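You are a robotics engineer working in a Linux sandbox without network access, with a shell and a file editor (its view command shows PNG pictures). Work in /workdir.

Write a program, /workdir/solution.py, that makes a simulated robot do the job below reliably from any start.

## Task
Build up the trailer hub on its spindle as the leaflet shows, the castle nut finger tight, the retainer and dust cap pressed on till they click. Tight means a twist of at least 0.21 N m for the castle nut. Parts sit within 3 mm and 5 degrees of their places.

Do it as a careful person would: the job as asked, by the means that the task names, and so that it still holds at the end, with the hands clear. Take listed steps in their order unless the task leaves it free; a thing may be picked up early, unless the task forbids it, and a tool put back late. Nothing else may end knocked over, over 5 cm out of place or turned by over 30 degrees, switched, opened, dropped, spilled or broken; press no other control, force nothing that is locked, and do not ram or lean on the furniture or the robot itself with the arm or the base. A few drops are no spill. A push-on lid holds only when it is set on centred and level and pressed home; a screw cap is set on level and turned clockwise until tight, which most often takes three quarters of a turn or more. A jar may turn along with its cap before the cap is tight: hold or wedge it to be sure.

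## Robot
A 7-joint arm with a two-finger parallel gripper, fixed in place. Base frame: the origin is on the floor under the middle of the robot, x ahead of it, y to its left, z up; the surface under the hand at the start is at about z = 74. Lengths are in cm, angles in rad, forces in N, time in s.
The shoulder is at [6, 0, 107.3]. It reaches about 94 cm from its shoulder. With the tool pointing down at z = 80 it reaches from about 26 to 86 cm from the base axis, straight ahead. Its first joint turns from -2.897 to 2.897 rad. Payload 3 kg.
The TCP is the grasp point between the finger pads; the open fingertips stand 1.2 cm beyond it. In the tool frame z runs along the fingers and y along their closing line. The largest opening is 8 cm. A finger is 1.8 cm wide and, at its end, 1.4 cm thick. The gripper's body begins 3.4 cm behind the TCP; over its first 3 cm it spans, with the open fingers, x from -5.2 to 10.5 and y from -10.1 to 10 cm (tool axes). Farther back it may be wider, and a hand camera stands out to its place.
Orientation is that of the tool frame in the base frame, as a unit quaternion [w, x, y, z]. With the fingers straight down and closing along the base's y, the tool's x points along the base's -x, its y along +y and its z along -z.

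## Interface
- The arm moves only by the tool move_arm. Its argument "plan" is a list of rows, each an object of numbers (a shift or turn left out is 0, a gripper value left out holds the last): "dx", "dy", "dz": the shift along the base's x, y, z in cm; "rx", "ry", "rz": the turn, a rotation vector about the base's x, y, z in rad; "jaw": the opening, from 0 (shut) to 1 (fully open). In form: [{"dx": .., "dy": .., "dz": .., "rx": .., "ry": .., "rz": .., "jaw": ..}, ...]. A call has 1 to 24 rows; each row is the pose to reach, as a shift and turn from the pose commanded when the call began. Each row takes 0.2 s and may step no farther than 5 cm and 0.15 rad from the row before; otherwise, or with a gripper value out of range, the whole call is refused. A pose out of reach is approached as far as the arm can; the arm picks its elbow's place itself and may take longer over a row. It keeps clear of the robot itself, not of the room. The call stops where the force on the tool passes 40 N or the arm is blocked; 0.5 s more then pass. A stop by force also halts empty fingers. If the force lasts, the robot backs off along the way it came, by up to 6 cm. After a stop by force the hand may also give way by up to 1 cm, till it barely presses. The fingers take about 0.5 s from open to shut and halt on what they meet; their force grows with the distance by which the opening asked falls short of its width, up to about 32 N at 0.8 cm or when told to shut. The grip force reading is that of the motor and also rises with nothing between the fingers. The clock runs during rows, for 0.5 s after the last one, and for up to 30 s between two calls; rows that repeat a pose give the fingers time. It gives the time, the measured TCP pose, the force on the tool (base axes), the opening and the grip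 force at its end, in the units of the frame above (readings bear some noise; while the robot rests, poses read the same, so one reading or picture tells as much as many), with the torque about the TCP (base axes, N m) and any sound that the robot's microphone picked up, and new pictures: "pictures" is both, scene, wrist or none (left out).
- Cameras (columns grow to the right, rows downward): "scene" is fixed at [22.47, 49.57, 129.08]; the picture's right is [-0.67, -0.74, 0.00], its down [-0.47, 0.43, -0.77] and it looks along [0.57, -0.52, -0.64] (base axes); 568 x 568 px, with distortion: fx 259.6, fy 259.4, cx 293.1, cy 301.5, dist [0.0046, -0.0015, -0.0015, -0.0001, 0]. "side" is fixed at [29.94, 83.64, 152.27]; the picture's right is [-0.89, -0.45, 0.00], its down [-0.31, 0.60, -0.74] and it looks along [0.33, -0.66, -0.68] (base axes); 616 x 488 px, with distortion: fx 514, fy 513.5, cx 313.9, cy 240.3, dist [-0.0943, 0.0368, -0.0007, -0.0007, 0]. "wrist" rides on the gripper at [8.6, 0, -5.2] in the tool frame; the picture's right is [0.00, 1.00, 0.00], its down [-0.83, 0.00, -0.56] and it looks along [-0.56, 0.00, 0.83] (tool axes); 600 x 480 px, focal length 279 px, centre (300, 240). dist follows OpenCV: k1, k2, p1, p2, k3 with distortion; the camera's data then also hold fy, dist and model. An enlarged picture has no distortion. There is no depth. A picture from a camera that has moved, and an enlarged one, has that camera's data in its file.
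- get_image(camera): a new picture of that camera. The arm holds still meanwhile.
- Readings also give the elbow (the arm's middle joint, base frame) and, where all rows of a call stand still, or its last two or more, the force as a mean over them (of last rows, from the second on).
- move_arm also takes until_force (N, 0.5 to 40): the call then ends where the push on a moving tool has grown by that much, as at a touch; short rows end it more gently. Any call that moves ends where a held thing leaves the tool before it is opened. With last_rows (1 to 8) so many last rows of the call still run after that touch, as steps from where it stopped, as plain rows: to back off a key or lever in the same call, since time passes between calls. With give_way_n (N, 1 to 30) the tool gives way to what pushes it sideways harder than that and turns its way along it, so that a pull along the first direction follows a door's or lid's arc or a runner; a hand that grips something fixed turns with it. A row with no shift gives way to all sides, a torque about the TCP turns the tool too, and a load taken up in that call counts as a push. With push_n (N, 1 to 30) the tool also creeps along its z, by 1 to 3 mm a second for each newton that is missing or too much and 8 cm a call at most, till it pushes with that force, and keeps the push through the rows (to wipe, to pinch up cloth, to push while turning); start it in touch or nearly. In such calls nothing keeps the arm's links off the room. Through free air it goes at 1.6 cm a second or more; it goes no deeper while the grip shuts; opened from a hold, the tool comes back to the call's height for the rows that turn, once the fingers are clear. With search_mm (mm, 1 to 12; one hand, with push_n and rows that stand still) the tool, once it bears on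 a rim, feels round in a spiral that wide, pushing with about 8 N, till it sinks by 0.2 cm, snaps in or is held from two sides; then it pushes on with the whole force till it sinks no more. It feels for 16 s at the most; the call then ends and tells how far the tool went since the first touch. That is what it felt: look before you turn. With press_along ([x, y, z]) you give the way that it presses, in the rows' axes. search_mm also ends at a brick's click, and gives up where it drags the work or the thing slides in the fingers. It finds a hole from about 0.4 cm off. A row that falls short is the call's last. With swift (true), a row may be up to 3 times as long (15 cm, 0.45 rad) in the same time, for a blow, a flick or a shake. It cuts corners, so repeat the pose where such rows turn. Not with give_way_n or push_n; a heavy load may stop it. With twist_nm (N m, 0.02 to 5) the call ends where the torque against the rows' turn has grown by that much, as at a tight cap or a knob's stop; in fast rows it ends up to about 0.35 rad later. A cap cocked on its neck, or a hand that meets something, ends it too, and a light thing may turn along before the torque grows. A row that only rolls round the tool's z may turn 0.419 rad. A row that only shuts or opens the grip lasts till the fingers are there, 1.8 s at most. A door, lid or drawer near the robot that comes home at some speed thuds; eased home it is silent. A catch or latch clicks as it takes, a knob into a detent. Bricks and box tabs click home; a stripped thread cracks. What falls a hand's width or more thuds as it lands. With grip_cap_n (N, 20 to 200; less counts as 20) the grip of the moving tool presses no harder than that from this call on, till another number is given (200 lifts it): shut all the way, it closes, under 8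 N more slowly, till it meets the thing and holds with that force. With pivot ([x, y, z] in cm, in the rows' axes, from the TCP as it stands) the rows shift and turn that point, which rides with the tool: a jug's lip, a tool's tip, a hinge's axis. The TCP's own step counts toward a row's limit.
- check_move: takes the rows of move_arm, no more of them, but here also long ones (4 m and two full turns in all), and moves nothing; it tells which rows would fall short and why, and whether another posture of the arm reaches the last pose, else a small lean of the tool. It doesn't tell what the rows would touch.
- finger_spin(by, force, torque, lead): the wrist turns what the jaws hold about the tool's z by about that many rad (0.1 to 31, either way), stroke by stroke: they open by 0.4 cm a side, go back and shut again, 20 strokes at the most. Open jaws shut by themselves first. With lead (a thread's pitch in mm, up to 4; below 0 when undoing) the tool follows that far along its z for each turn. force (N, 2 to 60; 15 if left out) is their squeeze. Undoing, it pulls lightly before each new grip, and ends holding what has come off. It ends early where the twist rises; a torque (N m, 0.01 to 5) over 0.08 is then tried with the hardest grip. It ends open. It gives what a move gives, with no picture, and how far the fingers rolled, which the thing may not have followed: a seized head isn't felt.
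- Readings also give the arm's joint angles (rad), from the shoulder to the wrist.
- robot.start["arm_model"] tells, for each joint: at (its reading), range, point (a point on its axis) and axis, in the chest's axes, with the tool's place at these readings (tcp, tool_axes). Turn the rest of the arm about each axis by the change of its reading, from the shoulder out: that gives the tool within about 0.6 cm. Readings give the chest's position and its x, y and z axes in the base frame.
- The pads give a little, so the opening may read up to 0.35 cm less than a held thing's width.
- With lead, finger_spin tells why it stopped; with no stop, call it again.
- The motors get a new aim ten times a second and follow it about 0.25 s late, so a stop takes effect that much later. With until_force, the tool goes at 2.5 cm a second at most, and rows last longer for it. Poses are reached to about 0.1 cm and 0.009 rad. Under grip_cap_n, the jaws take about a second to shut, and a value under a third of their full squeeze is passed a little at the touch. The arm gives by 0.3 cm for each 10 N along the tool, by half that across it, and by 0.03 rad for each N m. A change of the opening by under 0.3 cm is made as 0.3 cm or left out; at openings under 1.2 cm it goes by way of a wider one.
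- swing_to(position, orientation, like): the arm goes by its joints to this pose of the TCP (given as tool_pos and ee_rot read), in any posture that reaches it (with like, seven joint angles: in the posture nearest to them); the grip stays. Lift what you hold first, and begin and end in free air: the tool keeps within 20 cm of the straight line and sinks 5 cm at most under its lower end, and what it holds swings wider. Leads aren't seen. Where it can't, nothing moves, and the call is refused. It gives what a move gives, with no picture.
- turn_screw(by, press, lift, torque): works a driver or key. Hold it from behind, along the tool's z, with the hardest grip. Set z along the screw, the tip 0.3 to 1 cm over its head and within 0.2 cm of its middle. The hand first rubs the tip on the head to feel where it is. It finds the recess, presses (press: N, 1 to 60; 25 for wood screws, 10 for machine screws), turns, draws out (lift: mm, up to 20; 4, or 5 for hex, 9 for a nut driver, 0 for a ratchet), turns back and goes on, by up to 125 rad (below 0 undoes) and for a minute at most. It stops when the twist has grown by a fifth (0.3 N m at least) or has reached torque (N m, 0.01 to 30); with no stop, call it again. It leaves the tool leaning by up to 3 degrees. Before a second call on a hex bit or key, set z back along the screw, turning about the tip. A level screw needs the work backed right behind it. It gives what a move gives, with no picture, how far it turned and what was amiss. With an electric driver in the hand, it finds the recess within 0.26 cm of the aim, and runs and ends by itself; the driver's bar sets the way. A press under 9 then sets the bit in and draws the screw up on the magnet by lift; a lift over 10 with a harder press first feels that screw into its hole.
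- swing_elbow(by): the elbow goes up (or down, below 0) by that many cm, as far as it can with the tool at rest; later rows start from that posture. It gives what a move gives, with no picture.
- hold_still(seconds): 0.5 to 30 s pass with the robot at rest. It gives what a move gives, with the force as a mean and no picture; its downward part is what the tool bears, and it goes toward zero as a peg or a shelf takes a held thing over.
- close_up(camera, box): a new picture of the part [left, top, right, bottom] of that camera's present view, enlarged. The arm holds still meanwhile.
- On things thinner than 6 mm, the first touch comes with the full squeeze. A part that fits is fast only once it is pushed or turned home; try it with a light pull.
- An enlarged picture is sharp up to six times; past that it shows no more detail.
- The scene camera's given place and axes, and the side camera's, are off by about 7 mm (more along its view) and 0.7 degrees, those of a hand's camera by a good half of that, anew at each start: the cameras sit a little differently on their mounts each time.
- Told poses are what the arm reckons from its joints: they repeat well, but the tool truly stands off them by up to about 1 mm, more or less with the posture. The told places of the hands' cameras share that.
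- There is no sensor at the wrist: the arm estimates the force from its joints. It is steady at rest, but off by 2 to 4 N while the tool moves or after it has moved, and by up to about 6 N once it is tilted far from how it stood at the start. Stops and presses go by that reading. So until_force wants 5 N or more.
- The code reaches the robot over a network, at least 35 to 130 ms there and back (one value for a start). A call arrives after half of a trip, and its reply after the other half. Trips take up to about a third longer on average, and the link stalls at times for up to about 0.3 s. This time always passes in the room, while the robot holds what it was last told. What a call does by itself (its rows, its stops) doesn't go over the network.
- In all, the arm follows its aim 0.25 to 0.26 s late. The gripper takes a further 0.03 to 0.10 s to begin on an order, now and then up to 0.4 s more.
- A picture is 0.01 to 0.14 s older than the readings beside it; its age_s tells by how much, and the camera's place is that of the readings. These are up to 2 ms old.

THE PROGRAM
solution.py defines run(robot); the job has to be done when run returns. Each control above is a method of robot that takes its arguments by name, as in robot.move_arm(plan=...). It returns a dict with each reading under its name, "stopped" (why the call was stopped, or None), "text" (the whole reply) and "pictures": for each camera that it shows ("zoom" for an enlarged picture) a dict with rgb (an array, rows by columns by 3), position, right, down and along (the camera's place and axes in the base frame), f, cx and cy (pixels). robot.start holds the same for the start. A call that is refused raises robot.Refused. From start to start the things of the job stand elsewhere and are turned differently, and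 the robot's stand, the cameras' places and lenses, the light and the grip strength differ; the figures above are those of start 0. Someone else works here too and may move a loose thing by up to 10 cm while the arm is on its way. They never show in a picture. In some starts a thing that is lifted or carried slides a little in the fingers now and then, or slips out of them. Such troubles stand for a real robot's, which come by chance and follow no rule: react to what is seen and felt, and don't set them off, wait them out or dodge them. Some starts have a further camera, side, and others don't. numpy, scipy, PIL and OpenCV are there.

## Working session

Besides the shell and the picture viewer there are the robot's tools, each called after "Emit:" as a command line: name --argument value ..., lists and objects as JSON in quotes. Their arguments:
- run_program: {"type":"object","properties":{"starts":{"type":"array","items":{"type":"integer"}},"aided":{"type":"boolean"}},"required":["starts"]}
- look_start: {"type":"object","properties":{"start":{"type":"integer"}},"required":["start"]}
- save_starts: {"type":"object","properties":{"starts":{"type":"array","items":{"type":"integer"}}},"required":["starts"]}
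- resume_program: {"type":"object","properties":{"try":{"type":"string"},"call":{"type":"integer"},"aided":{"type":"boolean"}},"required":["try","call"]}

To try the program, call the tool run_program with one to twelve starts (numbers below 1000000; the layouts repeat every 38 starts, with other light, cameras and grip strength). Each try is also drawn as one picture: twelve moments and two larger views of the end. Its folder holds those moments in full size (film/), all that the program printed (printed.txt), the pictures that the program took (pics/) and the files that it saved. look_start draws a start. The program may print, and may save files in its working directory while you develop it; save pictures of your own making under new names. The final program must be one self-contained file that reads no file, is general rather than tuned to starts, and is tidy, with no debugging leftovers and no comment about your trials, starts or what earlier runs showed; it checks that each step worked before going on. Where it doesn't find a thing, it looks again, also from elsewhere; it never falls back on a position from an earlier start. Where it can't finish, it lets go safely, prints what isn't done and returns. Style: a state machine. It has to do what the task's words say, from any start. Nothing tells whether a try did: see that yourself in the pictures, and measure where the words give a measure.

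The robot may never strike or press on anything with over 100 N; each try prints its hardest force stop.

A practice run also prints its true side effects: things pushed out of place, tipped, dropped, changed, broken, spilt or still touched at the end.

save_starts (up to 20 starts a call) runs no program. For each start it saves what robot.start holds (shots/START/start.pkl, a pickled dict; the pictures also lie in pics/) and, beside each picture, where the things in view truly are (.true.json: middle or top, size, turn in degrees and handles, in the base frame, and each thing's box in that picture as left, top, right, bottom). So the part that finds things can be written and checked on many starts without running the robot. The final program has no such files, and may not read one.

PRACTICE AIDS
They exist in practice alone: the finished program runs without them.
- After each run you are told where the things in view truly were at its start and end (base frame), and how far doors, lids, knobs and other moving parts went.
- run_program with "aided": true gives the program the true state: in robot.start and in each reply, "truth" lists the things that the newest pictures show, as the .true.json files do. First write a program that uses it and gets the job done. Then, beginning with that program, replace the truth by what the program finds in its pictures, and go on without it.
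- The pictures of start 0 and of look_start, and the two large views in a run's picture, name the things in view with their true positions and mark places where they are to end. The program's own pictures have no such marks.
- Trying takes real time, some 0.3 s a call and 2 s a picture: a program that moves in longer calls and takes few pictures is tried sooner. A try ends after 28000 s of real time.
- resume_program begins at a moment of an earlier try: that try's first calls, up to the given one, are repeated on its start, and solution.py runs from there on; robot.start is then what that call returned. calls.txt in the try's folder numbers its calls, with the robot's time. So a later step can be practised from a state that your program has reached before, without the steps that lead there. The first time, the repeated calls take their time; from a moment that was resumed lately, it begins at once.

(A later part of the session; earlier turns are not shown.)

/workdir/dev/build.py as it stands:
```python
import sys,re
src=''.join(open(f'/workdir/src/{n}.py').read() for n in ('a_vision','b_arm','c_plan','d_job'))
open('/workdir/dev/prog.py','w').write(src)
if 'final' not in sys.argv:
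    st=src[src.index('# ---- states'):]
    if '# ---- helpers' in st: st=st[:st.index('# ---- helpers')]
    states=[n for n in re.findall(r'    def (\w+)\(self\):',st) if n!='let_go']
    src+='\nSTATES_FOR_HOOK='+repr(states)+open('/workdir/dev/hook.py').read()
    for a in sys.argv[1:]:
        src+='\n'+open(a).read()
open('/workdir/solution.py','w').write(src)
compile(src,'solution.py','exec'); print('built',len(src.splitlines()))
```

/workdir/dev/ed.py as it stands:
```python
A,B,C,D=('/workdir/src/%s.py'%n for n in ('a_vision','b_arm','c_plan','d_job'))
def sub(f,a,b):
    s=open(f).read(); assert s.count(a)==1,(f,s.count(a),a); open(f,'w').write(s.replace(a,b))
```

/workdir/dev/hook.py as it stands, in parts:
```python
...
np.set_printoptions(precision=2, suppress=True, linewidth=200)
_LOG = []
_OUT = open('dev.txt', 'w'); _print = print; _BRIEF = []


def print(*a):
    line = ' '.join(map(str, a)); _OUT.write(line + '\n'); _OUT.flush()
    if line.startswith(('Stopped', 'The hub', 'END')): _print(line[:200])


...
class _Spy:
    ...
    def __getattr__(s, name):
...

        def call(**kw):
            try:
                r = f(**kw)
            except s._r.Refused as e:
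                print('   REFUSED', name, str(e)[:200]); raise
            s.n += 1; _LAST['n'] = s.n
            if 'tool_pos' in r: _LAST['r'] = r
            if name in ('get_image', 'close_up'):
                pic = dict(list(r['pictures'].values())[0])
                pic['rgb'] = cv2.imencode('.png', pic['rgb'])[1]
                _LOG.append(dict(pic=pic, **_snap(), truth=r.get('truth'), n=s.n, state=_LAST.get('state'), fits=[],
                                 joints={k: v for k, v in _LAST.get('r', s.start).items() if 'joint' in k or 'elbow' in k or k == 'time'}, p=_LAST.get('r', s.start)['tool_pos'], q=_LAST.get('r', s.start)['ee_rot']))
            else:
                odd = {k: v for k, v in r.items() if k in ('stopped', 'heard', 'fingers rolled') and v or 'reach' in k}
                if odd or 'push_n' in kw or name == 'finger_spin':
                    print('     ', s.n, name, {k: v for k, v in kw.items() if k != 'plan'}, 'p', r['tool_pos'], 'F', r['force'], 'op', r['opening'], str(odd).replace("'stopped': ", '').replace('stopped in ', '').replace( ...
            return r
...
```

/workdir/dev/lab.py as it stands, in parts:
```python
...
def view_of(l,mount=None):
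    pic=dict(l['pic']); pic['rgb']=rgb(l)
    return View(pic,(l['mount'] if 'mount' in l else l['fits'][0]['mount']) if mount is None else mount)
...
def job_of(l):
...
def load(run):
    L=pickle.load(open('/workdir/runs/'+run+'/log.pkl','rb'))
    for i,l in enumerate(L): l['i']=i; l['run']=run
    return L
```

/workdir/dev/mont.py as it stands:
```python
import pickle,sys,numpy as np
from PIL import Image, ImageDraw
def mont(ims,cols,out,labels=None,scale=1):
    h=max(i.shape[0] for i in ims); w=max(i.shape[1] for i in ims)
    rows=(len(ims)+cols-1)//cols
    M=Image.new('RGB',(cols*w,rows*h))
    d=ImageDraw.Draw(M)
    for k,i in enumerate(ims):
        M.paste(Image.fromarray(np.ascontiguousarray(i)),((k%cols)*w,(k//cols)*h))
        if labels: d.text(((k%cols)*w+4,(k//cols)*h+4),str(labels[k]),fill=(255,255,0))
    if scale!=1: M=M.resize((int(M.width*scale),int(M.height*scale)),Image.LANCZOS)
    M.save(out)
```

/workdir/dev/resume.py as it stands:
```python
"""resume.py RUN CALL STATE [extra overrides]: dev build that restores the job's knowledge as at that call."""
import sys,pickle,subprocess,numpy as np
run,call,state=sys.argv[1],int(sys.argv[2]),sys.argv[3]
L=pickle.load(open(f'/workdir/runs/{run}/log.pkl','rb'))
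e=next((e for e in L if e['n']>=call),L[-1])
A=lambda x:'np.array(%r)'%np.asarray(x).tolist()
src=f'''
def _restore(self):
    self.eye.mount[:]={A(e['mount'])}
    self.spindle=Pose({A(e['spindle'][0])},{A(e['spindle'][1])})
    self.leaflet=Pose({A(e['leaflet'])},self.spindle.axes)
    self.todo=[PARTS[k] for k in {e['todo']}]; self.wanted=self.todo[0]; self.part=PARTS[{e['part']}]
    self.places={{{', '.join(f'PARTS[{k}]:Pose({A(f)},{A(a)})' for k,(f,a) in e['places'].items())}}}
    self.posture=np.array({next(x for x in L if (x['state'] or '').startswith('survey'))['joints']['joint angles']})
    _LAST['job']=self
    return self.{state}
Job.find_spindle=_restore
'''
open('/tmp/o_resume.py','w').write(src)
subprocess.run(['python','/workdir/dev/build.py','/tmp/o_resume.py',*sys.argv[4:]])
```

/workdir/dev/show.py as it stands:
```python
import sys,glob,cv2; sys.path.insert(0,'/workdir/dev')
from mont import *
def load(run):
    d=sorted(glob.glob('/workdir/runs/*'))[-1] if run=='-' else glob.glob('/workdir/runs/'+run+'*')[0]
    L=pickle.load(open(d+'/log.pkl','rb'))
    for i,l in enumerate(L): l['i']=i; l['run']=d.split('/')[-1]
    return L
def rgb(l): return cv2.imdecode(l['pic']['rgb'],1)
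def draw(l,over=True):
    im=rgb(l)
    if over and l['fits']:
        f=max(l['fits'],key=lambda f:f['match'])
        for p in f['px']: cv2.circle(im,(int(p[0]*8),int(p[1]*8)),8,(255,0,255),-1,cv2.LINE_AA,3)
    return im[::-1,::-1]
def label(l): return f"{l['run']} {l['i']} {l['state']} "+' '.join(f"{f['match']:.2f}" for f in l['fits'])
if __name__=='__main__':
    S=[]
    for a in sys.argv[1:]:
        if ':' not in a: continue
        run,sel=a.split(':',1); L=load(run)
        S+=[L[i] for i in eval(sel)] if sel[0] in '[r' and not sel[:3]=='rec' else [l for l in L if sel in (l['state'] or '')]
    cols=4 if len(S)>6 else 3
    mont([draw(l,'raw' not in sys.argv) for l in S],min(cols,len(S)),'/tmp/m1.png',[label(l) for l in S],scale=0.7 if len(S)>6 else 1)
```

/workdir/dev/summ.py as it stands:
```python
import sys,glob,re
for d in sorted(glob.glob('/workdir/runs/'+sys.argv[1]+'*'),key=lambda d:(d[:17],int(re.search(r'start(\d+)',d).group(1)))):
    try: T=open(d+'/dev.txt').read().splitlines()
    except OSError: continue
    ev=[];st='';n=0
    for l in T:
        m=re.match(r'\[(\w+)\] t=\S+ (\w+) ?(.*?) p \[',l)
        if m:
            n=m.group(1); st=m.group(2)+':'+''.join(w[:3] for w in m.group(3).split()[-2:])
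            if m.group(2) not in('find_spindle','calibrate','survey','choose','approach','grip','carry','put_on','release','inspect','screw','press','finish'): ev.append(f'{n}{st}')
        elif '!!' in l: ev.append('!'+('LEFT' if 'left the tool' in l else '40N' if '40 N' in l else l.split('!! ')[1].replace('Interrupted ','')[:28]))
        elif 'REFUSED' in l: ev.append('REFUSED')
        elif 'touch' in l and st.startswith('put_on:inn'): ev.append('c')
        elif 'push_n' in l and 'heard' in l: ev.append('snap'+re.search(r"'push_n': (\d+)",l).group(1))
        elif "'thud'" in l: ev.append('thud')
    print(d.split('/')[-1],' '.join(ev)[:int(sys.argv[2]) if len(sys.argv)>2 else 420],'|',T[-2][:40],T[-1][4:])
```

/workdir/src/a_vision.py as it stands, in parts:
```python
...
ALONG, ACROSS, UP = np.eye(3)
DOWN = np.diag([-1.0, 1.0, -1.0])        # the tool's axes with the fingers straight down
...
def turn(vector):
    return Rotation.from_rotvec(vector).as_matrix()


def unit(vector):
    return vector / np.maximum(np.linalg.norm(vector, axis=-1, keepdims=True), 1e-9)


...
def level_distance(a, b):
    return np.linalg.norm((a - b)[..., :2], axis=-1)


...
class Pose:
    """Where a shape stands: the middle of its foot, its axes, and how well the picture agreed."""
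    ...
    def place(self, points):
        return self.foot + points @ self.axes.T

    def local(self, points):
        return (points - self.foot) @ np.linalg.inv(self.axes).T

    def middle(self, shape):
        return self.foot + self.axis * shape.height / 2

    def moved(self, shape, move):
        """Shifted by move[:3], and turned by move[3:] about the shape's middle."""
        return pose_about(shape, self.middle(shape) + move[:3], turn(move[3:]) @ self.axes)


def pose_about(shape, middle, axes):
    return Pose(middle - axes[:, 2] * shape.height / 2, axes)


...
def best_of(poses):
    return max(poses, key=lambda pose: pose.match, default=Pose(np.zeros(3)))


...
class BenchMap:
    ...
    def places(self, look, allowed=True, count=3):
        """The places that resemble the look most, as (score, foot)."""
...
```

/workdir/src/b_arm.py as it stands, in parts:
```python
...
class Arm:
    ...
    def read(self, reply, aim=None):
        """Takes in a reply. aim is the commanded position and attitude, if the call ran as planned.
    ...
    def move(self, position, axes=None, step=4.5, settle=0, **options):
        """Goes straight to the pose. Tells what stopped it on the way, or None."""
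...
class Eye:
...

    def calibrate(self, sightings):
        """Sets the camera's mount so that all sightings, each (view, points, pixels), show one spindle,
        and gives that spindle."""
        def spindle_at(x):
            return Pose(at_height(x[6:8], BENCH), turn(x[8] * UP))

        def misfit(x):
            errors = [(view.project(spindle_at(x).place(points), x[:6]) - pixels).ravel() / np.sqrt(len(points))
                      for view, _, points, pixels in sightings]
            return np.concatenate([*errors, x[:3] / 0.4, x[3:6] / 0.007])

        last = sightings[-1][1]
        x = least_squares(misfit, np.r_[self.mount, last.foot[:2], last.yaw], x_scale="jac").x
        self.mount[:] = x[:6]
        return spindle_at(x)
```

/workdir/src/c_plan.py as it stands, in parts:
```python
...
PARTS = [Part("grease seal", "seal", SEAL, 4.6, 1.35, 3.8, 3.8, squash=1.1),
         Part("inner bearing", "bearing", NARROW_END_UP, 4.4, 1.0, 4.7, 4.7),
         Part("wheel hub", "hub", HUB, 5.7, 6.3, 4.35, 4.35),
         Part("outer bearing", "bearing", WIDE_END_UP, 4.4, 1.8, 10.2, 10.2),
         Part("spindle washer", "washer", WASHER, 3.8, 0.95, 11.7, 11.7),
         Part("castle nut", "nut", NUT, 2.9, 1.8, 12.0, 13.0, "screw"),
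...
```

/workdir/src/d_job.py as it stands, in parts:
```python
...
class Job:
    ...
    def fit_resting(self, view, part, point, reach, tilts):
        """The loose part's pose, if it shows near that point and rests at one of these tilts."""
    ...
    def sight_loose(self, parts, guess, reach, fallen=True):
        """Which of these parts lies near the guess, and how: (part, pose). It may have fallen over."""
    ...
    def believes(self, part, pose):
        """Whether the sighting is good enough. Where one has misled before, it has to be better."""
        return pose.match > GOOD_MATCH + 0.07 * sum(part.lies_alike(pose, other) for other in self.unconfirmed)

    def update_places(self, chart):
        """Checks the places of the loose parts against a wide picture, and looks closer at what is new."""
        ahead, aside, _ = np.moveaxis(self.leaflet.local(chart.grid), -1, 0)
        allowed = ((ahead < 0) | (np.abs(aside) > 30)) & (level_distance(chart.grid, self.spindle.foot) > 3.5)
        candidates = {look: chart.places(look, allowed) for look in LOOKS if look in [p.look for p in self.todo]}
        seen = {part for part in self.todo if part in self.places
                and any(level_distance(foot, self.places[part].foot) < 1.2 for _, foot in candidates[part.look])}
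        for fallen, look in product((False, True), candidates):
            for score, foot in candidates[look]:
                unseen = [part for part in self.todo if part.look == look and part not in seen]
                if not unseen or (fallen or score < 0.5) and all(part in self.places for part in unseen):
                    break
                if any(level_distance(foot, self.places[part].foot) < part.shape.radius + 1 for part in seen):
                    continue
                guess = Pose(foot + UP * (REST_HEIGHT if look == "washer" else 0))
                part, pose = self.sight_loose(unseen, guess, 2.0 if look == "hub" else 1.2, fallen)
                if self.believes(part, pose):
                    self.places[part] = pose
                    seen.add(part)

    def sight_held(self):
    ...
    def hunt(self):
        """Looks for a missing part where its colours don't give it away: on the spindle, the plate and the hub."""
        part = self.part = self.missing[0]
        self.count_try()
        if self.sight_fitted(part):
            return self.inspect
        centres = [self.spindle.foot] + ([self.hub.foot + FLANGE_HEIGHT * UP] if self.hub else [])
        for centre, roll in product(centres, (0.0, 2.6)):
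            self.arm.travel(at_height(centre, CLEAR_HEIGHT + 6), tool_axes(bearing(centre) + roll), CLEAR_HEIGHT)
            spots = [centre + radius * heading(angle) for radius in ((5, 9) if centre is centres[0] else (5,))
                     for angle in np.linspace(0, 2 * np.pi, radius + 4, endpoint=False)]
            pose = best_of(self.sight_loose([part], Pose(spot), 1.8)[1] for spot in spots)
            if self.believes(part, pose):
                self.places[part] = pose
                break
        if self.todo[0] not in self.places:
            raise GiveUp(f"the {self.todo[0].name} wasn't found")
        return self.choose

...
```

```bash
cd /workdir && sed -n 1,30p runs/073_start54/dev.txt | cut -c1-150; awk '/^\[18\]/,/^\[54\]/' runs/073_start54/dev.txt | awk '{for(i=1;i<=NF;i++) if($i=="m" && $(i+1)>0.45) print}' | cut -c1-150;  awk '/^\[50\]/,/^\[72\]/' runs/073_start54/dev.txt | cut -c1-150 | head -20
```

```text
[1] t=None survey inner bearing p [68.1  20.05 94.16] op 6.69
    fit[3] NARROW_END_UP [58.7  42.92 75.99] tilt 0.0 m 0.23 err [ 0.2  -0.78  0.64] true tilt 51
    fit[3] WIDE_END_UP [58.82 43.85 74.02] tilt 0.0 m 0.26 err [ 0.32  0.15 -1.33] true tilt 51
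    fit[4] NARROW_END_UP [58.81 44.21 74.01] tilt 0.0 m 0.25 err [ 0.31  0.51 -1.34] true tilt 51
    fit[4] WIDE_END_UP [58.49 42.76 75.96] tilt 0.0 m 0.20 err [-0.01 -0.94  0.61] true tilt 51
    fallen[4] NARROW_END_UP [59.17 43.06 76.28] tilt 24.0 m 0.38 err [ 0.4  -0.79  0.87] true tilt 51
    fallen[4] WIDE_END_UP [58.71 43.48 76.43] tilt 158.1 m 0.44 err [ 0.45 -0.07 -0.37] true tilt 51
    fallen[4] NARROW_END_UP [58.38 44.11 75.92] tilt 50.8 m 0.91 err [ 0.1  -0.12  0.29] true tilt 51
    fallen[4] WIDE_END_UP [58.82 43.03 76.87] tilt 129.3 m 0.93 err [ 0.1  -0.13  0.3 ] true tilt 51
    fit[6] NARROW_END_UP [52.4  9.  74.1] tilt 0.0 m 0.48 err [0.   0.2  0.05] true tilt 180
    fit[6] WIDE_END_UP [52.41  8.95 74.05] tilt 0.0 m 0.93 err [ 0.01  0.15 -0.  ] true tilt 180
    fit[10] HUB [56.05 49.6  73.99] tilt 0.0 m 0.14 err [ 0.05 -0.4  -0.01] true tilt 0
    leaflet [23.25 -0.    0.  ]
[18] t=267.0 hunt inner bearing p [ 35.92   2.36 109.96] op 6.69
    fit[11] NARROW_END_UP [67.92 20.12 78.71] tilt 2.4 m 0.38 err [15.5  11.3   4.66] true tilt 180
    fit[12] NARROW_END_UP [67.45 19.9  79.72] tilt 25.3 m 0.49 err [14.78 10.92  5.6 ] true tilt 180
    fit[13] NARROW_END_UP [68.15 19.96 78.6 ] tilt 1.6 m 0.35 err [15.74 11.14  4.55] true tilt 180
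    fit[14] NARROW_END_UP [68.07 19.46 79.66] tilt 24.4 m 0.49 err [15.78 10.37  5.55] true tilt 180
    fit[15] NARROW_END_UP [67.92 20.14 78.4 ] tilt 1.8 m 0.40 err [15.53 11.36  4.35] true tilt 180
    fit[16] NARROW_END_UP [67.66 20.82 80.42] tilt 25.6 m 0.46 err [15.06 12.28  6.29] true tilt 180
    fit[17] NARROW_END_UP [72.15 21.36 74.55] tilt 0.0 m 0.15 err [19.75 12.56  0.5 ] true tilt 180
    fallen[17] NARROW_END_UP [73.21 22.08 74.3 ] tilt 10.3 m 0.13 err [20.89 13.17  0.24] true tilt 180
    fit[18] NARROW_END_UP [72.16 21.35 74.55] tilt 0.0 m 0.15 err [19.76 12.55  0.5 ] true tilt 180
    fallen[18] NARROW_END_UP [73.6  21.91 75.5 ] tilt 180.0 m 0.16 err [21.2  13.11 -0.05] true tilt 180
    fit[19] NARROW_END_UP [70.35 24.52 74.5 ] tilt 0.0 m 0.03 err [ 11.85 -19.18  -0.85] true tilt 51
    fallen[19] NARROW_END_UP [69.24 26.63 76.25] tilt 108.4 m 0.50 err [ 10.74 -17.78  -0.09] true tilt 51
    fallen[19] NARROW_END_UP [67.35 26.47 76.71] tilt 108.3 m 0.49 err [  8.85 -17.94   0.38] true tilt 51
    fit[20] NARROW_END_UP [64.25 24.89 74.48] tilt 0.0 m 0.07 err [  5.75 -18.81  -0.87] true tilt 51
    fallen[20] NARROW_END_UP [65.58 26.4  76.68] tilt 106.0 m 0.27 err [  7.09 -18.02   0.37] true tilt 51
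    fallen[20] NARROW_END_UP [62.85 21.96 75.97] tilt 84.4 m 0.83 err [11.2  13.16  1.24] true tilt 180
    fit[12] NARROW_END_UP [67.45 19.9  79.72] tilt 25.3 m 0.49 err [14.78 10.92  5.6 ] true tilt 180
    fit[14] NARROW_END_UP [68.07 19.46 79.66] tilt 24.4 m 0.49 err [15.78 10.37  5.55] true tilt 180
    fit[16] NARROW_END_UP [67.66 20.82 80.42] tilt 25.6 m 0.46 err [15.06 12.28  6.29] true tilt 180
    fallen[19] NARROW_END_UP [69.24 26.63 76.25] tilt 108.4 m 0.50 err [ 10.74 -17.78  -0.09] true tilt 51
    fallen[19] NARROW_END_UP [67.35 26.47 76.71] tilt 108.3 m 0.49 err [  8.85 -17.94   0.38] true tilt 51
    fallen[20] NARROW_END_UP [62.85 21.96 75.97] tilt 84.4 m 0.83 err [11.2  13.16  1.24] true tilt 180
    fallen[21] NARROW_END_UP [64.35 19.45 76.17] tilt 95.5 m 0.66 err [11.2  10.65  1.3 ] true tilt 180
    fallen[23] NARROW_END_UP [62.84 18.25 76.05] tilt 84.4 m 0.85 err [11.19  9.45  1.33] true tilt 180
    fallen[29] NARROW_END_UP [66.64 26.53 76.15] tilt 71.7 m 0.51 err [  8.14 -16.46   0.28] true tilt 51
    fallen[37] NARROW_END_UP [70.29 11.82 76.16] tilt 99.5 m 0.49 err [17.91  3.76  1.23] true tilt 180
    fallen[38] NARROW_END_UP [72.12 15.52 76.56] tilt 67.3 m 0.52 err [20.41  6.71  2.05] true tilt 180
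[50] t=328.0 choose inner bearing p [67.99 20.05 99.13] op 6.69
[50] t=328.0 approach inner bearing p [67.99 20.05 99.13] op 6.69
    fit[39] NARROW_END_UP [64.32 18.91 74.51] tilt 0.0 m 0.04 err [11.92 10.11  0.46] true tilt 180
    fallen[39] NARROW_END_UP [65.29 19.09 74.73] tilt 20.1 m 0.14 err [12.66 10.18  0.63] true tilt 180
    grasp roll 2.57 tilt -0.00 shift [0. 0. 0.] cost 29.3 direct False
[54] t=728.7 survey inner bearing p [63.63 18.28 83.1 ] op 6.4
    fit[42] NARROW_END_UP [58.82 44.19 73.97] tilt 0.0 m 0.24 err [ 0.32  0.49 -1.38] true tilt 51
    fit[42] WIDE_END_UP [58.83 43.82 74.01] tilt 0.0 m 0.20 err [ 0.33  0.12 -1.34] true tilt 51
    fit[43] NARROW_END_UP [58.82 44.2  73.97] tilt 0.0 m 0.25 err [ 0.32  0.5  -1.38] true tilt 51
    fit[43] WIDE_END_UP [58.81 43.87 73.98] tilt 0.0 m 0.27 err [ 0.31  0.17 -1.37] true tilt 51
    fallen[43] NARROW_END_UP [59.17 43.09 76.17] tilt 25.2 m 0.38 err [ 0.4  -0.77  0.75] true tilt 51
    fallen[43] WIDE_END_UP [58.74 43.37 76.47] tilt 156.6 m 0.41 err [ 0.53 -0.26 -0.32] true tilt 51
    fallen[43] NARROW_END_UP [58.39 44.09 75.89] tilt 50.8 m 0.91 err [ 0.11 -0.14  0.26] true tilt 51
    fallen[43] WIDE_END_UP [58.83 43.03 76.82] tilt 129.3 m 0.93 err [ 0.11 -0.14  0.25] true tilt 51
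    fit[45] NARROW_END_UP [52.43  8.97 74.05] tilt 0.0 m 0.46 err [ 0.03  0.17 -0.  ] true tilt 180
    fit[45] WIDE_END_UP [52.43  8.96 74.04] tilt 0.0 m 0.93 err [ 0.03  0.16 -0.01] true tilt 180
    fit[49] HUB [55.48 49.17 74.01] tilt 0.0 m 0.24 err [-0.52 -0.83  0.01] true tilt 0
[72] t=790.9 hunt inner bearing p [ 35.91   2.43 109.93] op 6.4
```

```bash
cd /workdir && python - <<'E'
import sys; sys.path.insert(0,'dev')
from ed import *
sub(D,'''                if self.believes(part, pose):
                    self.places[part] = pose
                    seen.add(part)
''','''                if part in self.places and level_distance(pose.foot, self.places[part].foot) > 3:
                    for twin in set(unseen) - set(self.places):    # the bearings differ only by which end is up
                        part, pose = twin, pose.overturned(part.shape)
                if self.believes(part, pose):
                    self.places[part] = pose
                    seen.add(part)
''')
sub(A,'''        return pose_about(shape, self.middle(shape) + move[:3], turn(move[3:]) @ self.axes)
''','''        return pose_about(shape, self.middle(shape) + move[:3], turn(move[3:]) @ self.axes)

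    def overturned(self, shape):
        return Pose(self.place(shape.height * UP), self.axes @ DOWN, self.match)
''')
sub(D,'''            pose = best_of(self.sight_loose([part], Pose(spot), 1.8)[1] for spot in spots)
            if self.believes(part, pose):
                self.places[part] = pose
                break
''','''            poses = [self.sight_loose([part], Pose(spot), 1.8)[1] for spot in spots]
            poses = [pose for pose in poses if self.believes(part, pose)]
            if poses:
                self.places[part] = best_of(poses)
                break
''')
s=open('dev/hook.py').read()
s=s.replace('''        def call(**kw):
            try:''','''        def call(**kw):
            if _tm.process_time() > CPU_GUARD: raise SystemError('cpu guard')
            try:''').replace("_LOG = []\n","_LOG = []\nCPU_GUARD = 700\n")
open('dev/hook.py','w').write(s)
E
python dev/build.py; python dev/show.py "073_start54:[19,20,21,23,37,38]"; cat > /tmp/p.py <<'E'
import sys; sys.path.insert(0,'/workdir/dev')
from lab import *
import cProfile,pstats
L=load('073_start54'); l=L[20]; j,v=job_of(l); part=PARTS[1]
pr=cProfile.Profile(); pr.enable()
p=j.fit_resting(v,part,np.array([64.2,23.5,74.75]),2.3,part.shape.tilts[0])
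pr.disable(); pstats.Stats(pr).sort_stats('tottime').print_stats(10)
E
python /tmp/p.py | head -24
```

```text
built 1590
         149939 function calls (149931 primitive calls) in 16.165 seconds

   Ordered by: internal time
   List reduced from 153 to 10 due to restriction <10>

   ncalls  tottime  percall  cumtime  percall filename:lineno(function)
     4080    4.925    0.001    5.049    0.001 /workdir/dev/prog.py:282(project)
       36    4.460    0.124   13.823    0.384 /workdir/dev/prog.py:365(search)
     7241    1.753    0.000    1.753    0.000 {method 'reduce' of 'numpy.ufunc' objects}
     1044    0.900    0.001    1.011    0.001 /workdir/dev/prog.py:100(inside)
      348    0.897    0.003    4.691    0.013 /workdir/dev/prog.py:295(visible)
     1392    0.687    0.000    0.796    0.001 /workdir/dev/prog.py:230(local)
     4764    0.392    0.000    0.392    0.000 {method 'astype' of 'numpy.ndarray' objects}
     8209    0.149    0.000    0.149    0.000 /workdir/dev/prog.py:23(turn)
      348    0.122    0.000    0.905    0.003 /workdir/dev/prog.py:173(inside)
```

View /tmp/m1.png

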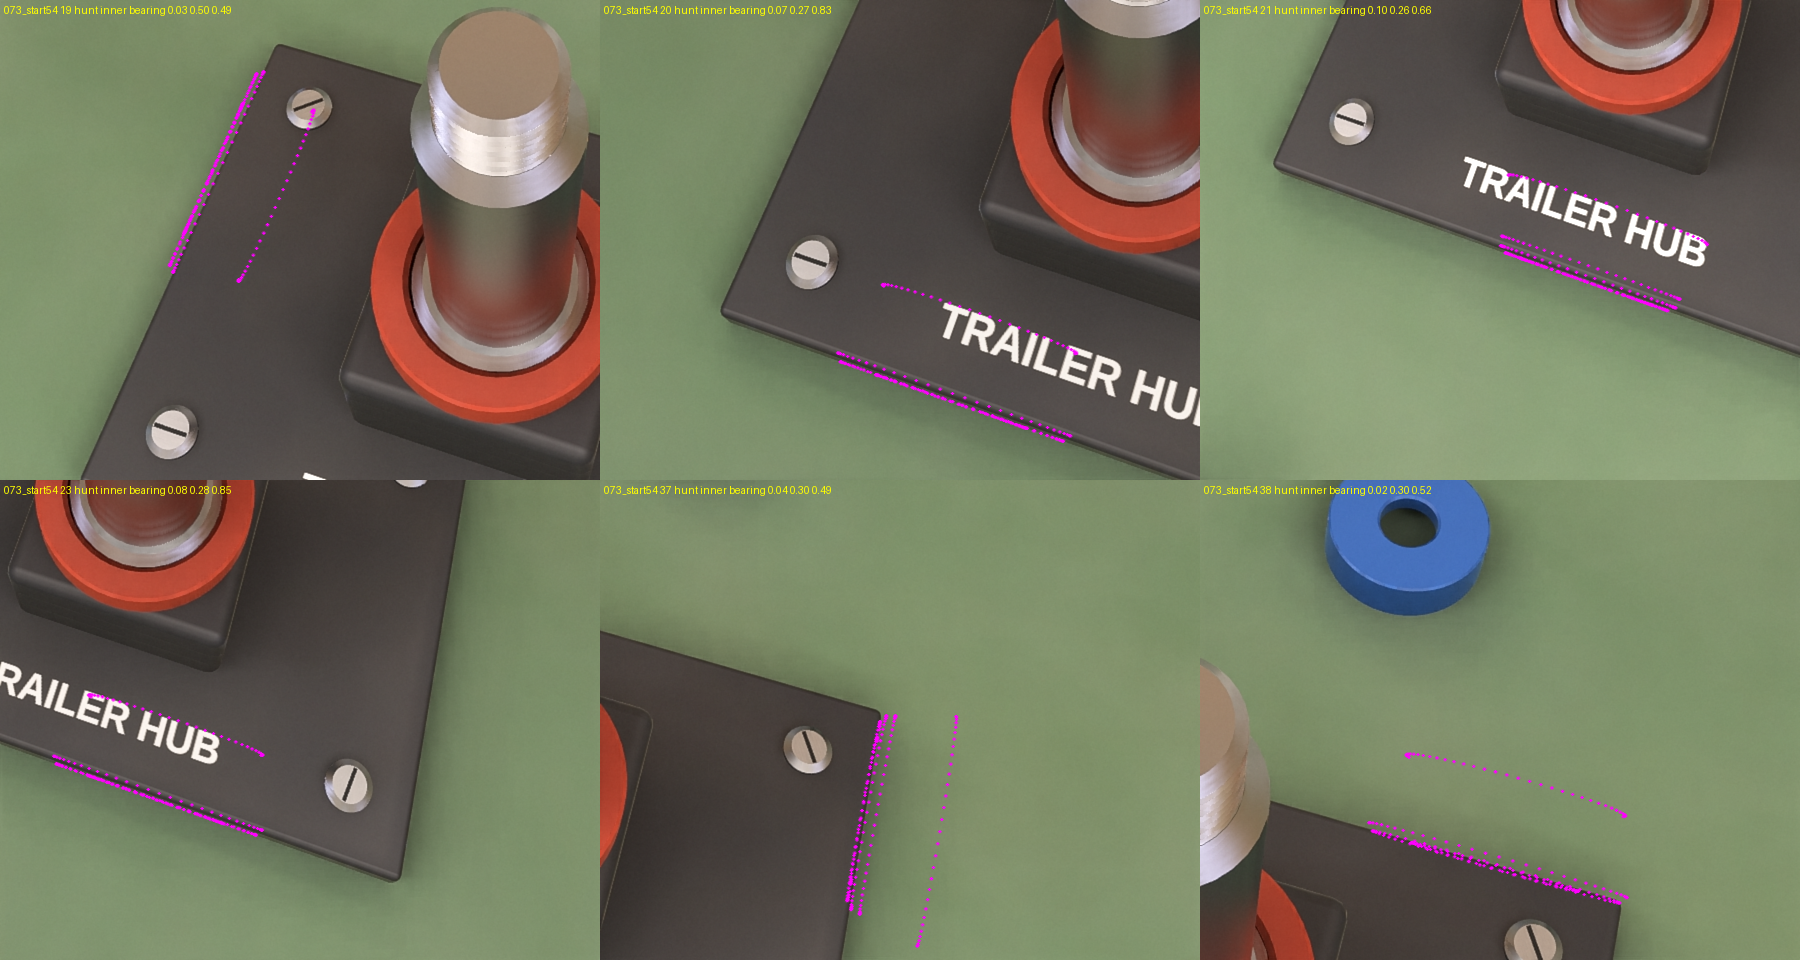

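```bash
cd /workdir && python - <<'E'
import sys; sys.path.insert(0,'dev')
from ed import *
sub(D,'''            poses = [pose for pose in poses if self.believes(part, pose)]
''','''            poses = [pose for pose in poses if self.believes(part, pose) and not self.eye.sees_edge_on(pose)]
''')
sub(B,'''    def calibrate(self, sightings):
''','''    def sees_edge_on(self, pose):
        """Seen so, a ring's edges are straight, and any straight edges would pass for them."""
        camera = self.arm.pose.place(self.first_pose.local(self.first.camera()[0]))
        return abs(pose.axis @ unit(camera - pose.foot)) < 0.2

    def calibrate(self, sightings):
''')
E
python dev/build.py; cat > /tmp/t4.py <<'E'
import sys; sys.path.insert(0,'/workdir/dev')
from lab import *
L=load('073_start54')
for l in L:
    if (l['state'] or '').startswith('hunt'):
        v=view_of(l)
        for f in l['fits']:
            if f['match']>0.6: print(l['i'],round(f['match'],2),round(abs(f['axes'][:,2]@unit(v.camera()[0]-f['foot'])),2),end=' | ')
E
python /tmp/t4.py; echo; python dev/resume.py 061_start54 133 survey
```

```text
built 1595
20 0.83 0.0 | 21 0.66 0.05 | 23 0.85 0.0 | 59 0.8 0.0 | 62 0.77 0.0 | 98 0.8 0.0 | 101 0.81 0.0 | 137 0.8 0.0 | 140 0.8 0.0 | 176 0.81 0.0 | 179 0.82 0.0 | 215 0.8 0.0 | 218 0.81 0.0 | 255 0.65 0.05 | 277 0.81 0.0 | 280 0.76 0.01 | 316 0.81 0.0 | 319 0.76 0.0 | 355 0.84 0.0 | 356 0.63 0.05 | 357 0.6 0.05 | 358 0.8 0.0 | 394 0.77 0.0 | 395 0.63 0.05 | 397 0.77 0.01 | 
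built 1607
```

```bash
cd /workdir && sed -i 's/unit(camera - pose.foot)) < 0.2/unit(camera - pose.foot)) < 0.12/' src/b_arm.py && python dev/resume.py 061_start54 133 survey
```

```text
built 1607
```

Emit:
resume_program --try "061_start54" --call 133 --aided true

```text
start 54: the program ran to its end; ended at 736 s after 240 calls; force stops 0; side effects: none; picture: runs/074_start54/film.png
truly, at the start (base frame, cm): grease seal middle [80.3, 28.8, 74.4], turned 106.0 degrees; taper bearing middle [61.0, 36.8, 74.7], turned -61.0 degrees; wheel hub middle [78.2, 41.8, 78.0], turned -101.0 degrees; taper bearing middle [52.4, 8.8, 74.8], turned 100.0 degrees; spindle washer middle [55.2, -3.4, 75.7], turned 71.0 degrees; castle nut middle [55.5, 25.6, 74.9], turned -36.0 degrees; nut retainer middle [79.6, 18.4, 74.5], turned -98.0 degrees; dust cap middle [73.1, -1.4, 75.6], turned 127.0 degrees; washer rest middle [55.2, -3.4, 74.8], turned -19.0 degrees
truly, at the end (base frame, cm): grease seal middle [68.0, 20.1, 78.2], turned -97.0 degrees; taper bearing middle [68.0, 20.0, 79.5], turned 113.0 degrees; wheel hub middle [68.0, 20.0, 82.4], turned 18.0 degrees; taper bearing middle [68.0, 20.0, 85.0], turned 112.0 degrees; spindle washer middle [68.0, 20.0, 85.9], turned 109.0 degrees; castle nut middle [68.0, 20.0, 86.9], turned -28.0 degrees; nut retainer middle [68.0, 20.0, 88.0], turned 80.0 degrees; dust cap middle [68.0, 20.0, 87.4], turned 146.0 degrees; leaflet middle [101.3, 16.6, 87.3], turned -90.0 degrees; washer rest middle [55.2, -3.4, 74.8], turned -19.0 degrees
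The hub is built up.
END t 735.8 calls 240 pictures 53 cpu 278
```

```bash
cd /workdir; python dev/summ.py 074 1500; sed -n 1,50p runs/074_start54/dev.txt | cut -c1-170
```

```text
074_start54 18set_down:whehub c 68set_down:nutret thud !LEFT 70recover:nutret 87set_down:nutret snap30 snap10 | The hub is built up. t 735.8 calls 240 pictures 53 cpu 278
[1] t=None survey inner bearing p [68.1  20.05 94.16] op 6.69
    fit[3] NARROW_END_UP [58.82 44.21 74.  ] tilt 0.0 m 0.22 err [ 0.32  0.51 -1.35] true tilt 51
    fit[3] WIDE_END_UP [58.82 43.91 74.02] tilt 0.0 m 0.16 err [ 0.32  0.21 -1.33] true tilt 51
    fit[4] NARROW_END_UP [58.81 44.16 74.05] tilt 0.0 m 0.21 err [ 0.31  0.46 -1.3 ] true tilt 51
    fit[4] WIDE_END_UP [58.59 42.76 76.04] tilt 0.0 m 0.21 err [ 0.09 -0.94  0.69] true tilt 51
    fallen[4] NARROW_END_UP [58.77 43.89 75.83] tilt 161.4 m 0.38 err [ 0.51  0.2  -0.98] true tilt 51
    fallen[4] WIDE_END_UP [58.72 42.84 77.39] tilt 155.9 m 0.39 err [ 0.52 -0.81  0.61] true tilt 51
    fallen[4] NARROW_END_UP [58.38 44.1  75.92] tilt 50.8 m 0.91 err [ 0.1  -0.13  0.29] true tilt 51
    fallen[4] WIDE_END_UP [58.82 43.05 76.84] tilt 129.3 m 0.92 err [ 0.11 -0.12  0.26] true tilt 51
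    leaflet [23.25 -0.    0.  ]
[8] t=223.1 choose inner bearing p [ 65.97  20.03 110.06] op 6.69
[8] t=223.1 approach wheel hub p [ 65.97  20.03 110.06] op 6.69
    fit[5] HUB [56.   50.09 73.98] tilt 0.0 m 0.84 err [-0.    0.09 -0.02] true tilt 0
    grasp roll -1.57 tilt -0.00 shift [0.  0.  2.3] cost 0.5 direct True
[12] t=259.8 grip wheel hub p [56.01 50.   87.22] op 7.68
    fit[6] HUB [56.01 50.1  73.98] tilt 0.0 m 0.98 err [ 0.01  0.1  -0.02] true tilt 0
[18] t=270.1 set_down wheel hub p [55.98 50.08 82.28] op 5.7 held [ 0.02 -0.01  6.36] [-0.  0. -1.]
      22 move_arm {'until_force': 6.0} p [43.61, 20.02, 80.3] F [-0.3, -3.0, -6.3] op 5.7 {"row 15: touch; the commanded pose now lies on the row's line, as far
[25] t=283.1 survey wheel hub p [43.6  20.02 83.34] op 8.0
    fit[8] HUB [43.62 20.05 73.93] tilt 0.0 m 0.77 err [ 0.02  0.05 -0.07] true tilt 0
[29] t=286.2 choose wheel hub p [ 44.01  20.11 110.07] op 8.0
[29] t=286.2 approach inner bearing p [ 44.01  20.11 110.07] op 8.0
    fit[9] NARROW_END_UP [58.13 44.91 73.99] tilt 0.0 m 0.85 err [0.03 0.01 0.04] true tilt 0
    fit[10] NARROW_END_UP [58.05 44.92 73.99] tilt 0.0 m 0.94 err [-0.05  0.02  0.04] true tilt 0
    grasp roll 0.00 tilt -0.00 shift [0.   0.   0.25] cost 0.0 direct True
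[37] t=301.1 grip inner bearing p [58.15 44.83 81.97] op 6.4
    fit[11] NARROW_END_UP [58.09 44.92 73.95] tilt 0.0 m 0.95 err [-0.01  0.02 -0.  ] true tilt 0
      41 move_arm {'until_force': 6.0} p [58.07, 44.93, 75.27] F [-0.6, -2.6, 1.4] op 6.4 {"row 7: touch; the commanded pose now lies on the row's line, as far 
[43] t=310.0 carry inner bearing p [58.09 44.93 77.24] op 4.29 held [ 0.   -0.    1.32] [ 0.  0. -1.]
    fit[12] NARROW_END_UP [68.06 20.06 90.79] tilt 0.2 m 0.88 err [-0.04  0.06 -0.06] true tilt 0
[46] t=313.7 put_on inner bearing p [68.05 20.03 92.11] op 4.29 held [-0.02  0.03  1.32] [-0. -0. -1.]
      48 move_arm {'until_force': 6} p [67.97, 20.0, 85.92] F [-1.7, -0.8, 0.6] op 4.26 {"row 15: touch; the commanded pose now lies on the row's line, as far
    fit[13] NARROW_END_UP [67.95 20.03 84.61] tilt 7.1 m 0.91 err [ 0.04  0.05 -0.05] true tilt 7
[51] t=325.1 release inner bearing p [67.84 20.   84.12] op 4.26 held [0.01 0.04 1.31] [-0.12 -0.02 -0.99]
[53] t=326.8 inspect inner bearing p [67.84 20.   84.12] op 6.66
    fit[14] NARROW_END_UP [67.98 20.06 78.8 ] tilt 0.2 m 0.95 err [-0.02  0.06  0.05] true tilt 0
[56] t=329.1 survey inner bearing p [68.   20.12 94.14] op 6.66
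[58] t=331.9 choose inner bearing p [ 44.03  20.05 109.96] op 6.66
[58] t=331.9 approach nut retainer p [ 44.03  20.05 109.96] op 6.66
    fit[16] RETAINER [79.7  18.45 74.  ] tilt 0.0 m 0.93 err [0.1  0.05 0.02] true tilt 0
    grasp roll 2.36 tilt -0.00 shift [0.   0.   0.83] cost 0.7 direct True
[62] t=341.2 grip nut retainer p [79.46 18.49 82.31] op 5.25
    fit[17] RETAINER [79.75 18.4  73.95] tilt 0.0 m 0.97 err [ 0.15 -0.   -0.03] true tilt 0
[68] t=350.1 set_down nut retainer p [79.75 18.44 77.27] op 3.17 held [0.03 0.   1.33] [ 0. -0. -1.]
      70 move_arm {} p [76.16, 23.2, 92.1] F [0.6, -3.0, -0.9] op 0.0 {'row 4: the held thing left the tool', 'heard': 'thud'}
   !! Interrupted stopped in row 4: the held thing left the tool; the commanded pose is now the measured one
[70] t=353.0 recover nut retainer p [76.16 23.2  92.1 ] op 0.0 held [0.03 0.   1.33] [ 0. -0. -1.]
[72] t=355.0 survey nut retainer p [76.13 23.21 93.11] op 5.6
    fit[19] RETAINER [77.54 21.61 74.03] tilt 0.0 m 0.89 err [-0.16  0.01  0.05] true tilt 0
[76] t=360.2 choose nut retainer p [ 44.07  20.04 109.98] op 5.6
```

```bash
cd /workdir && python dev/resume.py 061_start55 135 survey && sed -n 22,62p runs/061_start55/dev.txt | cut -c1-170
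```

```text
built 1607
[27] t=33.6 choose grease seal p [ 38.98  35.04 109.99] op 8.0
[27] t=33.6 approach grease seal p [ 38.98  35.04 109.99] op 8.0
    fit[18] SEAL [44.11 42.78 73.96] tilt 0.0 m 0.85 err [-0.09 -0.02  0.01] true tilt 0
    grasp roll 0.00 tilt -0.00 shift [0.  0.  0.9] cost 0.0 direct True
[31] t=45.0 grip grease seal p [44.1  42.72 82.42] op 6.59
    fit[19] SEAL [44.13 42.77 73.94] tilt 0.0 m 0.96 err [-0.07 -0.03 -0.01] true tilt 0
[37] t=54.1 carry grease seal p [44.15 42.76 77.35] op 3.55 held [ 0.   -0.    1.47] [ 0.  0. -1.]
    fit[20] SEAL [63.02 35.14 90.62] tilt 0.3 m 0.94 err [ 0.02  0.04 -0.13] true tilt 0
[40] t=57.7 put_on grease seal p [63.01 35.07 92.08] op 3.55 held [-0.05  0.05  1.46] [ 0.    0.01 -1.  ]
[43] t=65.8 release grease seal p [62.96 35.05 84.06] op 4.46 held [-0.05  0.05  1.46] [ 0.    0.01 -1.  ]
[45] t=67.7 inspect grease seal p [62.96 35.05 84.06] op 6.86
    fit[21] SEAL [62.86 35.18 78.27] tilt 0.9 m 0.32 err [-0.04 -0.02 -0.08] true tilt 14
    fit[22] SEAL [62.83 35.12 78.51] tilt 14.1 m 0.86 err [-0.11  0.02  0.14] true tilt 14
    fit[23] SEAL [62.97 34.95 78.62] tilt 1.3 m 0.41 err [ 0.08 -0.25  0.27] true tilt 14
    fit[24] SEAL [62.92 35.12 78.35] tilt 13.5 m 0.82 err [-0.02  0.02 -0.01] true tilt 14
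[52] t=81.5 survey grease seal p [62.99 35.   94.15] op 6.86
    fit[26] HUB [72.26 36.42 74.01] tilt 0.0 m 0.82 err [-0.04  0.02  0.01] true tilt 0
[55] t=92.0 choose grease seal p [ 38.94  35.08 110.01] op 6.86
[55] t=92.0 approach inner bearing p [ 38.94  35.08 110.01] op 6.86
    fit[27] NARROW_END_UP [74.12 55.84 74.  ] tilt 0.0 m 0.80 err [0.02 0.04 0.05] true tilt 0
    grasp roll 2.62 tilt -0.78 shift [-0.38 -0.06  0.54] cost 7.7 direct False
[60] t=104.7 grip inner bearing p [73.56 55.71 82.31] op 6.37
    fit[28] NARROW_END_UP [74.12 55.88 73.98] tilt 0.0 m 0.80 err [0.02 0.08 0.03] true tilt 0
      65 move_arm {} p [73.77, 55.83, 75.49] F [1.9, 0.1, 1.0] op 5.57 {'row 1: the force on the tool passed its limit at 40 N (the readings 
   !! Interrupted the fingers missed the part
[65] t=112.3 recover inner bearing p [73.77 55.83 75.49] op 5.57
[67] t=115.1 survey inner bearing p [73.79 55.87 93.05] op 6.67
    fit[30] HUB [72.24 36.42 74.  ] tilt 0.0 m 0.81 err [-0.06  0.02  0.  ] true tilt 0
    fit[31] NARROW_END_UP [73.93 55.81 74.04] tilt 0.0 m 0.91 err [-0.17 -0.09  0.09] true tilt 0
[72] t=122.8 choose inner bearing p [ 39.01  35.13 110.07] op 6.67
[72] t=122.8 approach wheel hub p [ 39.01  35.13 110.07] op 6.67
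    fit[32] HUB [72.27 36.47 73.98] tilt 0.0 m 0.90 err [-0.03  0.07 -0.02] true tilt 0
    fit[33] HUB [72.28 36.5  73.96] tilt 0.0 m 0.77 err [-0.02  0.1  -0.04] true tilt 0
    grasp roll 2.31 tilt -0.00 shift [0.  0.  2.3] cost 0.8 direct True
[80] t=137.3 grip wheel hub p [72.28 36.5  87.32] op 7.66
    fit[34] HUB [72.28 36.45 73.98] tilt 0.0 m 0.88 err [-0.02  0.05 -0.02] true tilt 0
[86] t=147.2 set_down wheel hub p [72.21 36.46 82.23] op 5.7 held [ 0.03 -0.01  6.32] [ 0.  0. -1.]
      90 move_arm {'until_force': 6.0} p [48.06, 54.67, 82.59] F [0.8, -1.1, 1.9] op 5.73 {"row 5: touch; the commanded pose now lies on the row's line, as far 
[93] t=159.4 survey wheel hub p [48.02 54.72 85.64] op 8.0
    fit[36] HUB [47.08 53.35 73.98] tilt 0.0 m 0.91 err [-0.02 -0.05 -0.02] true tilt 0
[97] t=163.2 choose wheel hub p [ 38.91  35.05 109.92] op 8.0
```

```bash
cd /workdir && python dev/show.py "061_start55:[22,25,27,28,35,36]" raw; grep -n "^ *6[2-6]\b\|^ *8[7-9]\b\|^ *9[0-1]\b" runs/061_start55/calls.txt | cut -c1-260; python - <<'E'
import sys; sys.path.insert(0,'/workdir/dev')
from lab import *
L=load('061_start55')
for i in (28,29,35): print(i,L[i]['joints'],[(t['name'][:9],t['centre']) for t in L[i]['truth']])
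E
```

```text
62:62 108.3 s close_up
63:63 109.3 s move_arm
64:64 111.4 s move_arm
65:65 112.3 s move_arm
66:66 113.3 s move_arm
87:87 148.9 s move_arm
88:88 152.4 s move_arm
89:89 154.0 s move_arm
90:90 155.7 s move_arm
91:91 156.7 s move_arm
28 {'time': 108.2, 'joint angles': [0.642, 1.457, 0.164, 0.667, -1.098, 0.525, -1.852], 'elbow': [31.1, 20.4, 102.8], "joints allow a turn about the tool's z of": [4.014, -1.745]} [('grease se', [62.9, 35.2, 78.8]), ('taper bea', [74.1, 55.8, 74.7]), ('wheel hub', [72.3, 36.4, 78.0]), ('taper bea', [49.6, 17.8, 74.8]), ('spindle w', [67.9, 5.0, 75.7]), ('castle nu', [49.6, 31.8, 74.9]), ('nut retai', [47.6, 3.2, 74.5]), ('dust cap', [67.9, 21.6, 75.6]), ('leaflet', [95.2, 34.3, 87.3])]
29 {'time': 122.8, 'joint angles': [0.503, -0.227, 0.295, 2.234, 0.072, 1.127, 0.759], 'elbow': [5.31, 2.4, 139.89], "joints allow a turn about the tool's z of": [1.396, -4.538]} [('grease se', [62.9, 35.2, 78.8]), ('taper bea', [74.1, 55.9, 74.7]), ('wheel hub', [72.3, 36.4, 78.0]), ('taper bea', [49.6, 17.8, 74.8]), ('spindle w', [67.9, 5.0, 75.7]), ('castle nu', [49.6, 31.8, 74.9]), ('nut retai', [47.6, 3.2, 74.5]), ('dust cap', [67.9, 21.6, 75.6])]
35 {'time': 163.2, 'joint angles': [0.56, -0.23, 0.241, 2.246, 0.061, 1.115, 0.768], 'elbow': [5.52, 1.99, 139.91], "joints allow a turn about the tool's z of": [1.396, -4.538]} [('grease se', [62.9, 35.2, 78.8]), ('taper bea', [74.1, 55.9, 74.7]), ('wheel hub', [47.1, 53.4, 78.0]), ('taper bea', [49.6, 17.8, 74.8]), ('spindle w', [67.9, 5.0, 75.7]), ('castle nu', [49.6, 31.8, 74.9]), ('nut retai', [47.6, 3.2, 74.5]), ('dust cap', [67.9, 21.6, 75.6])]
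```

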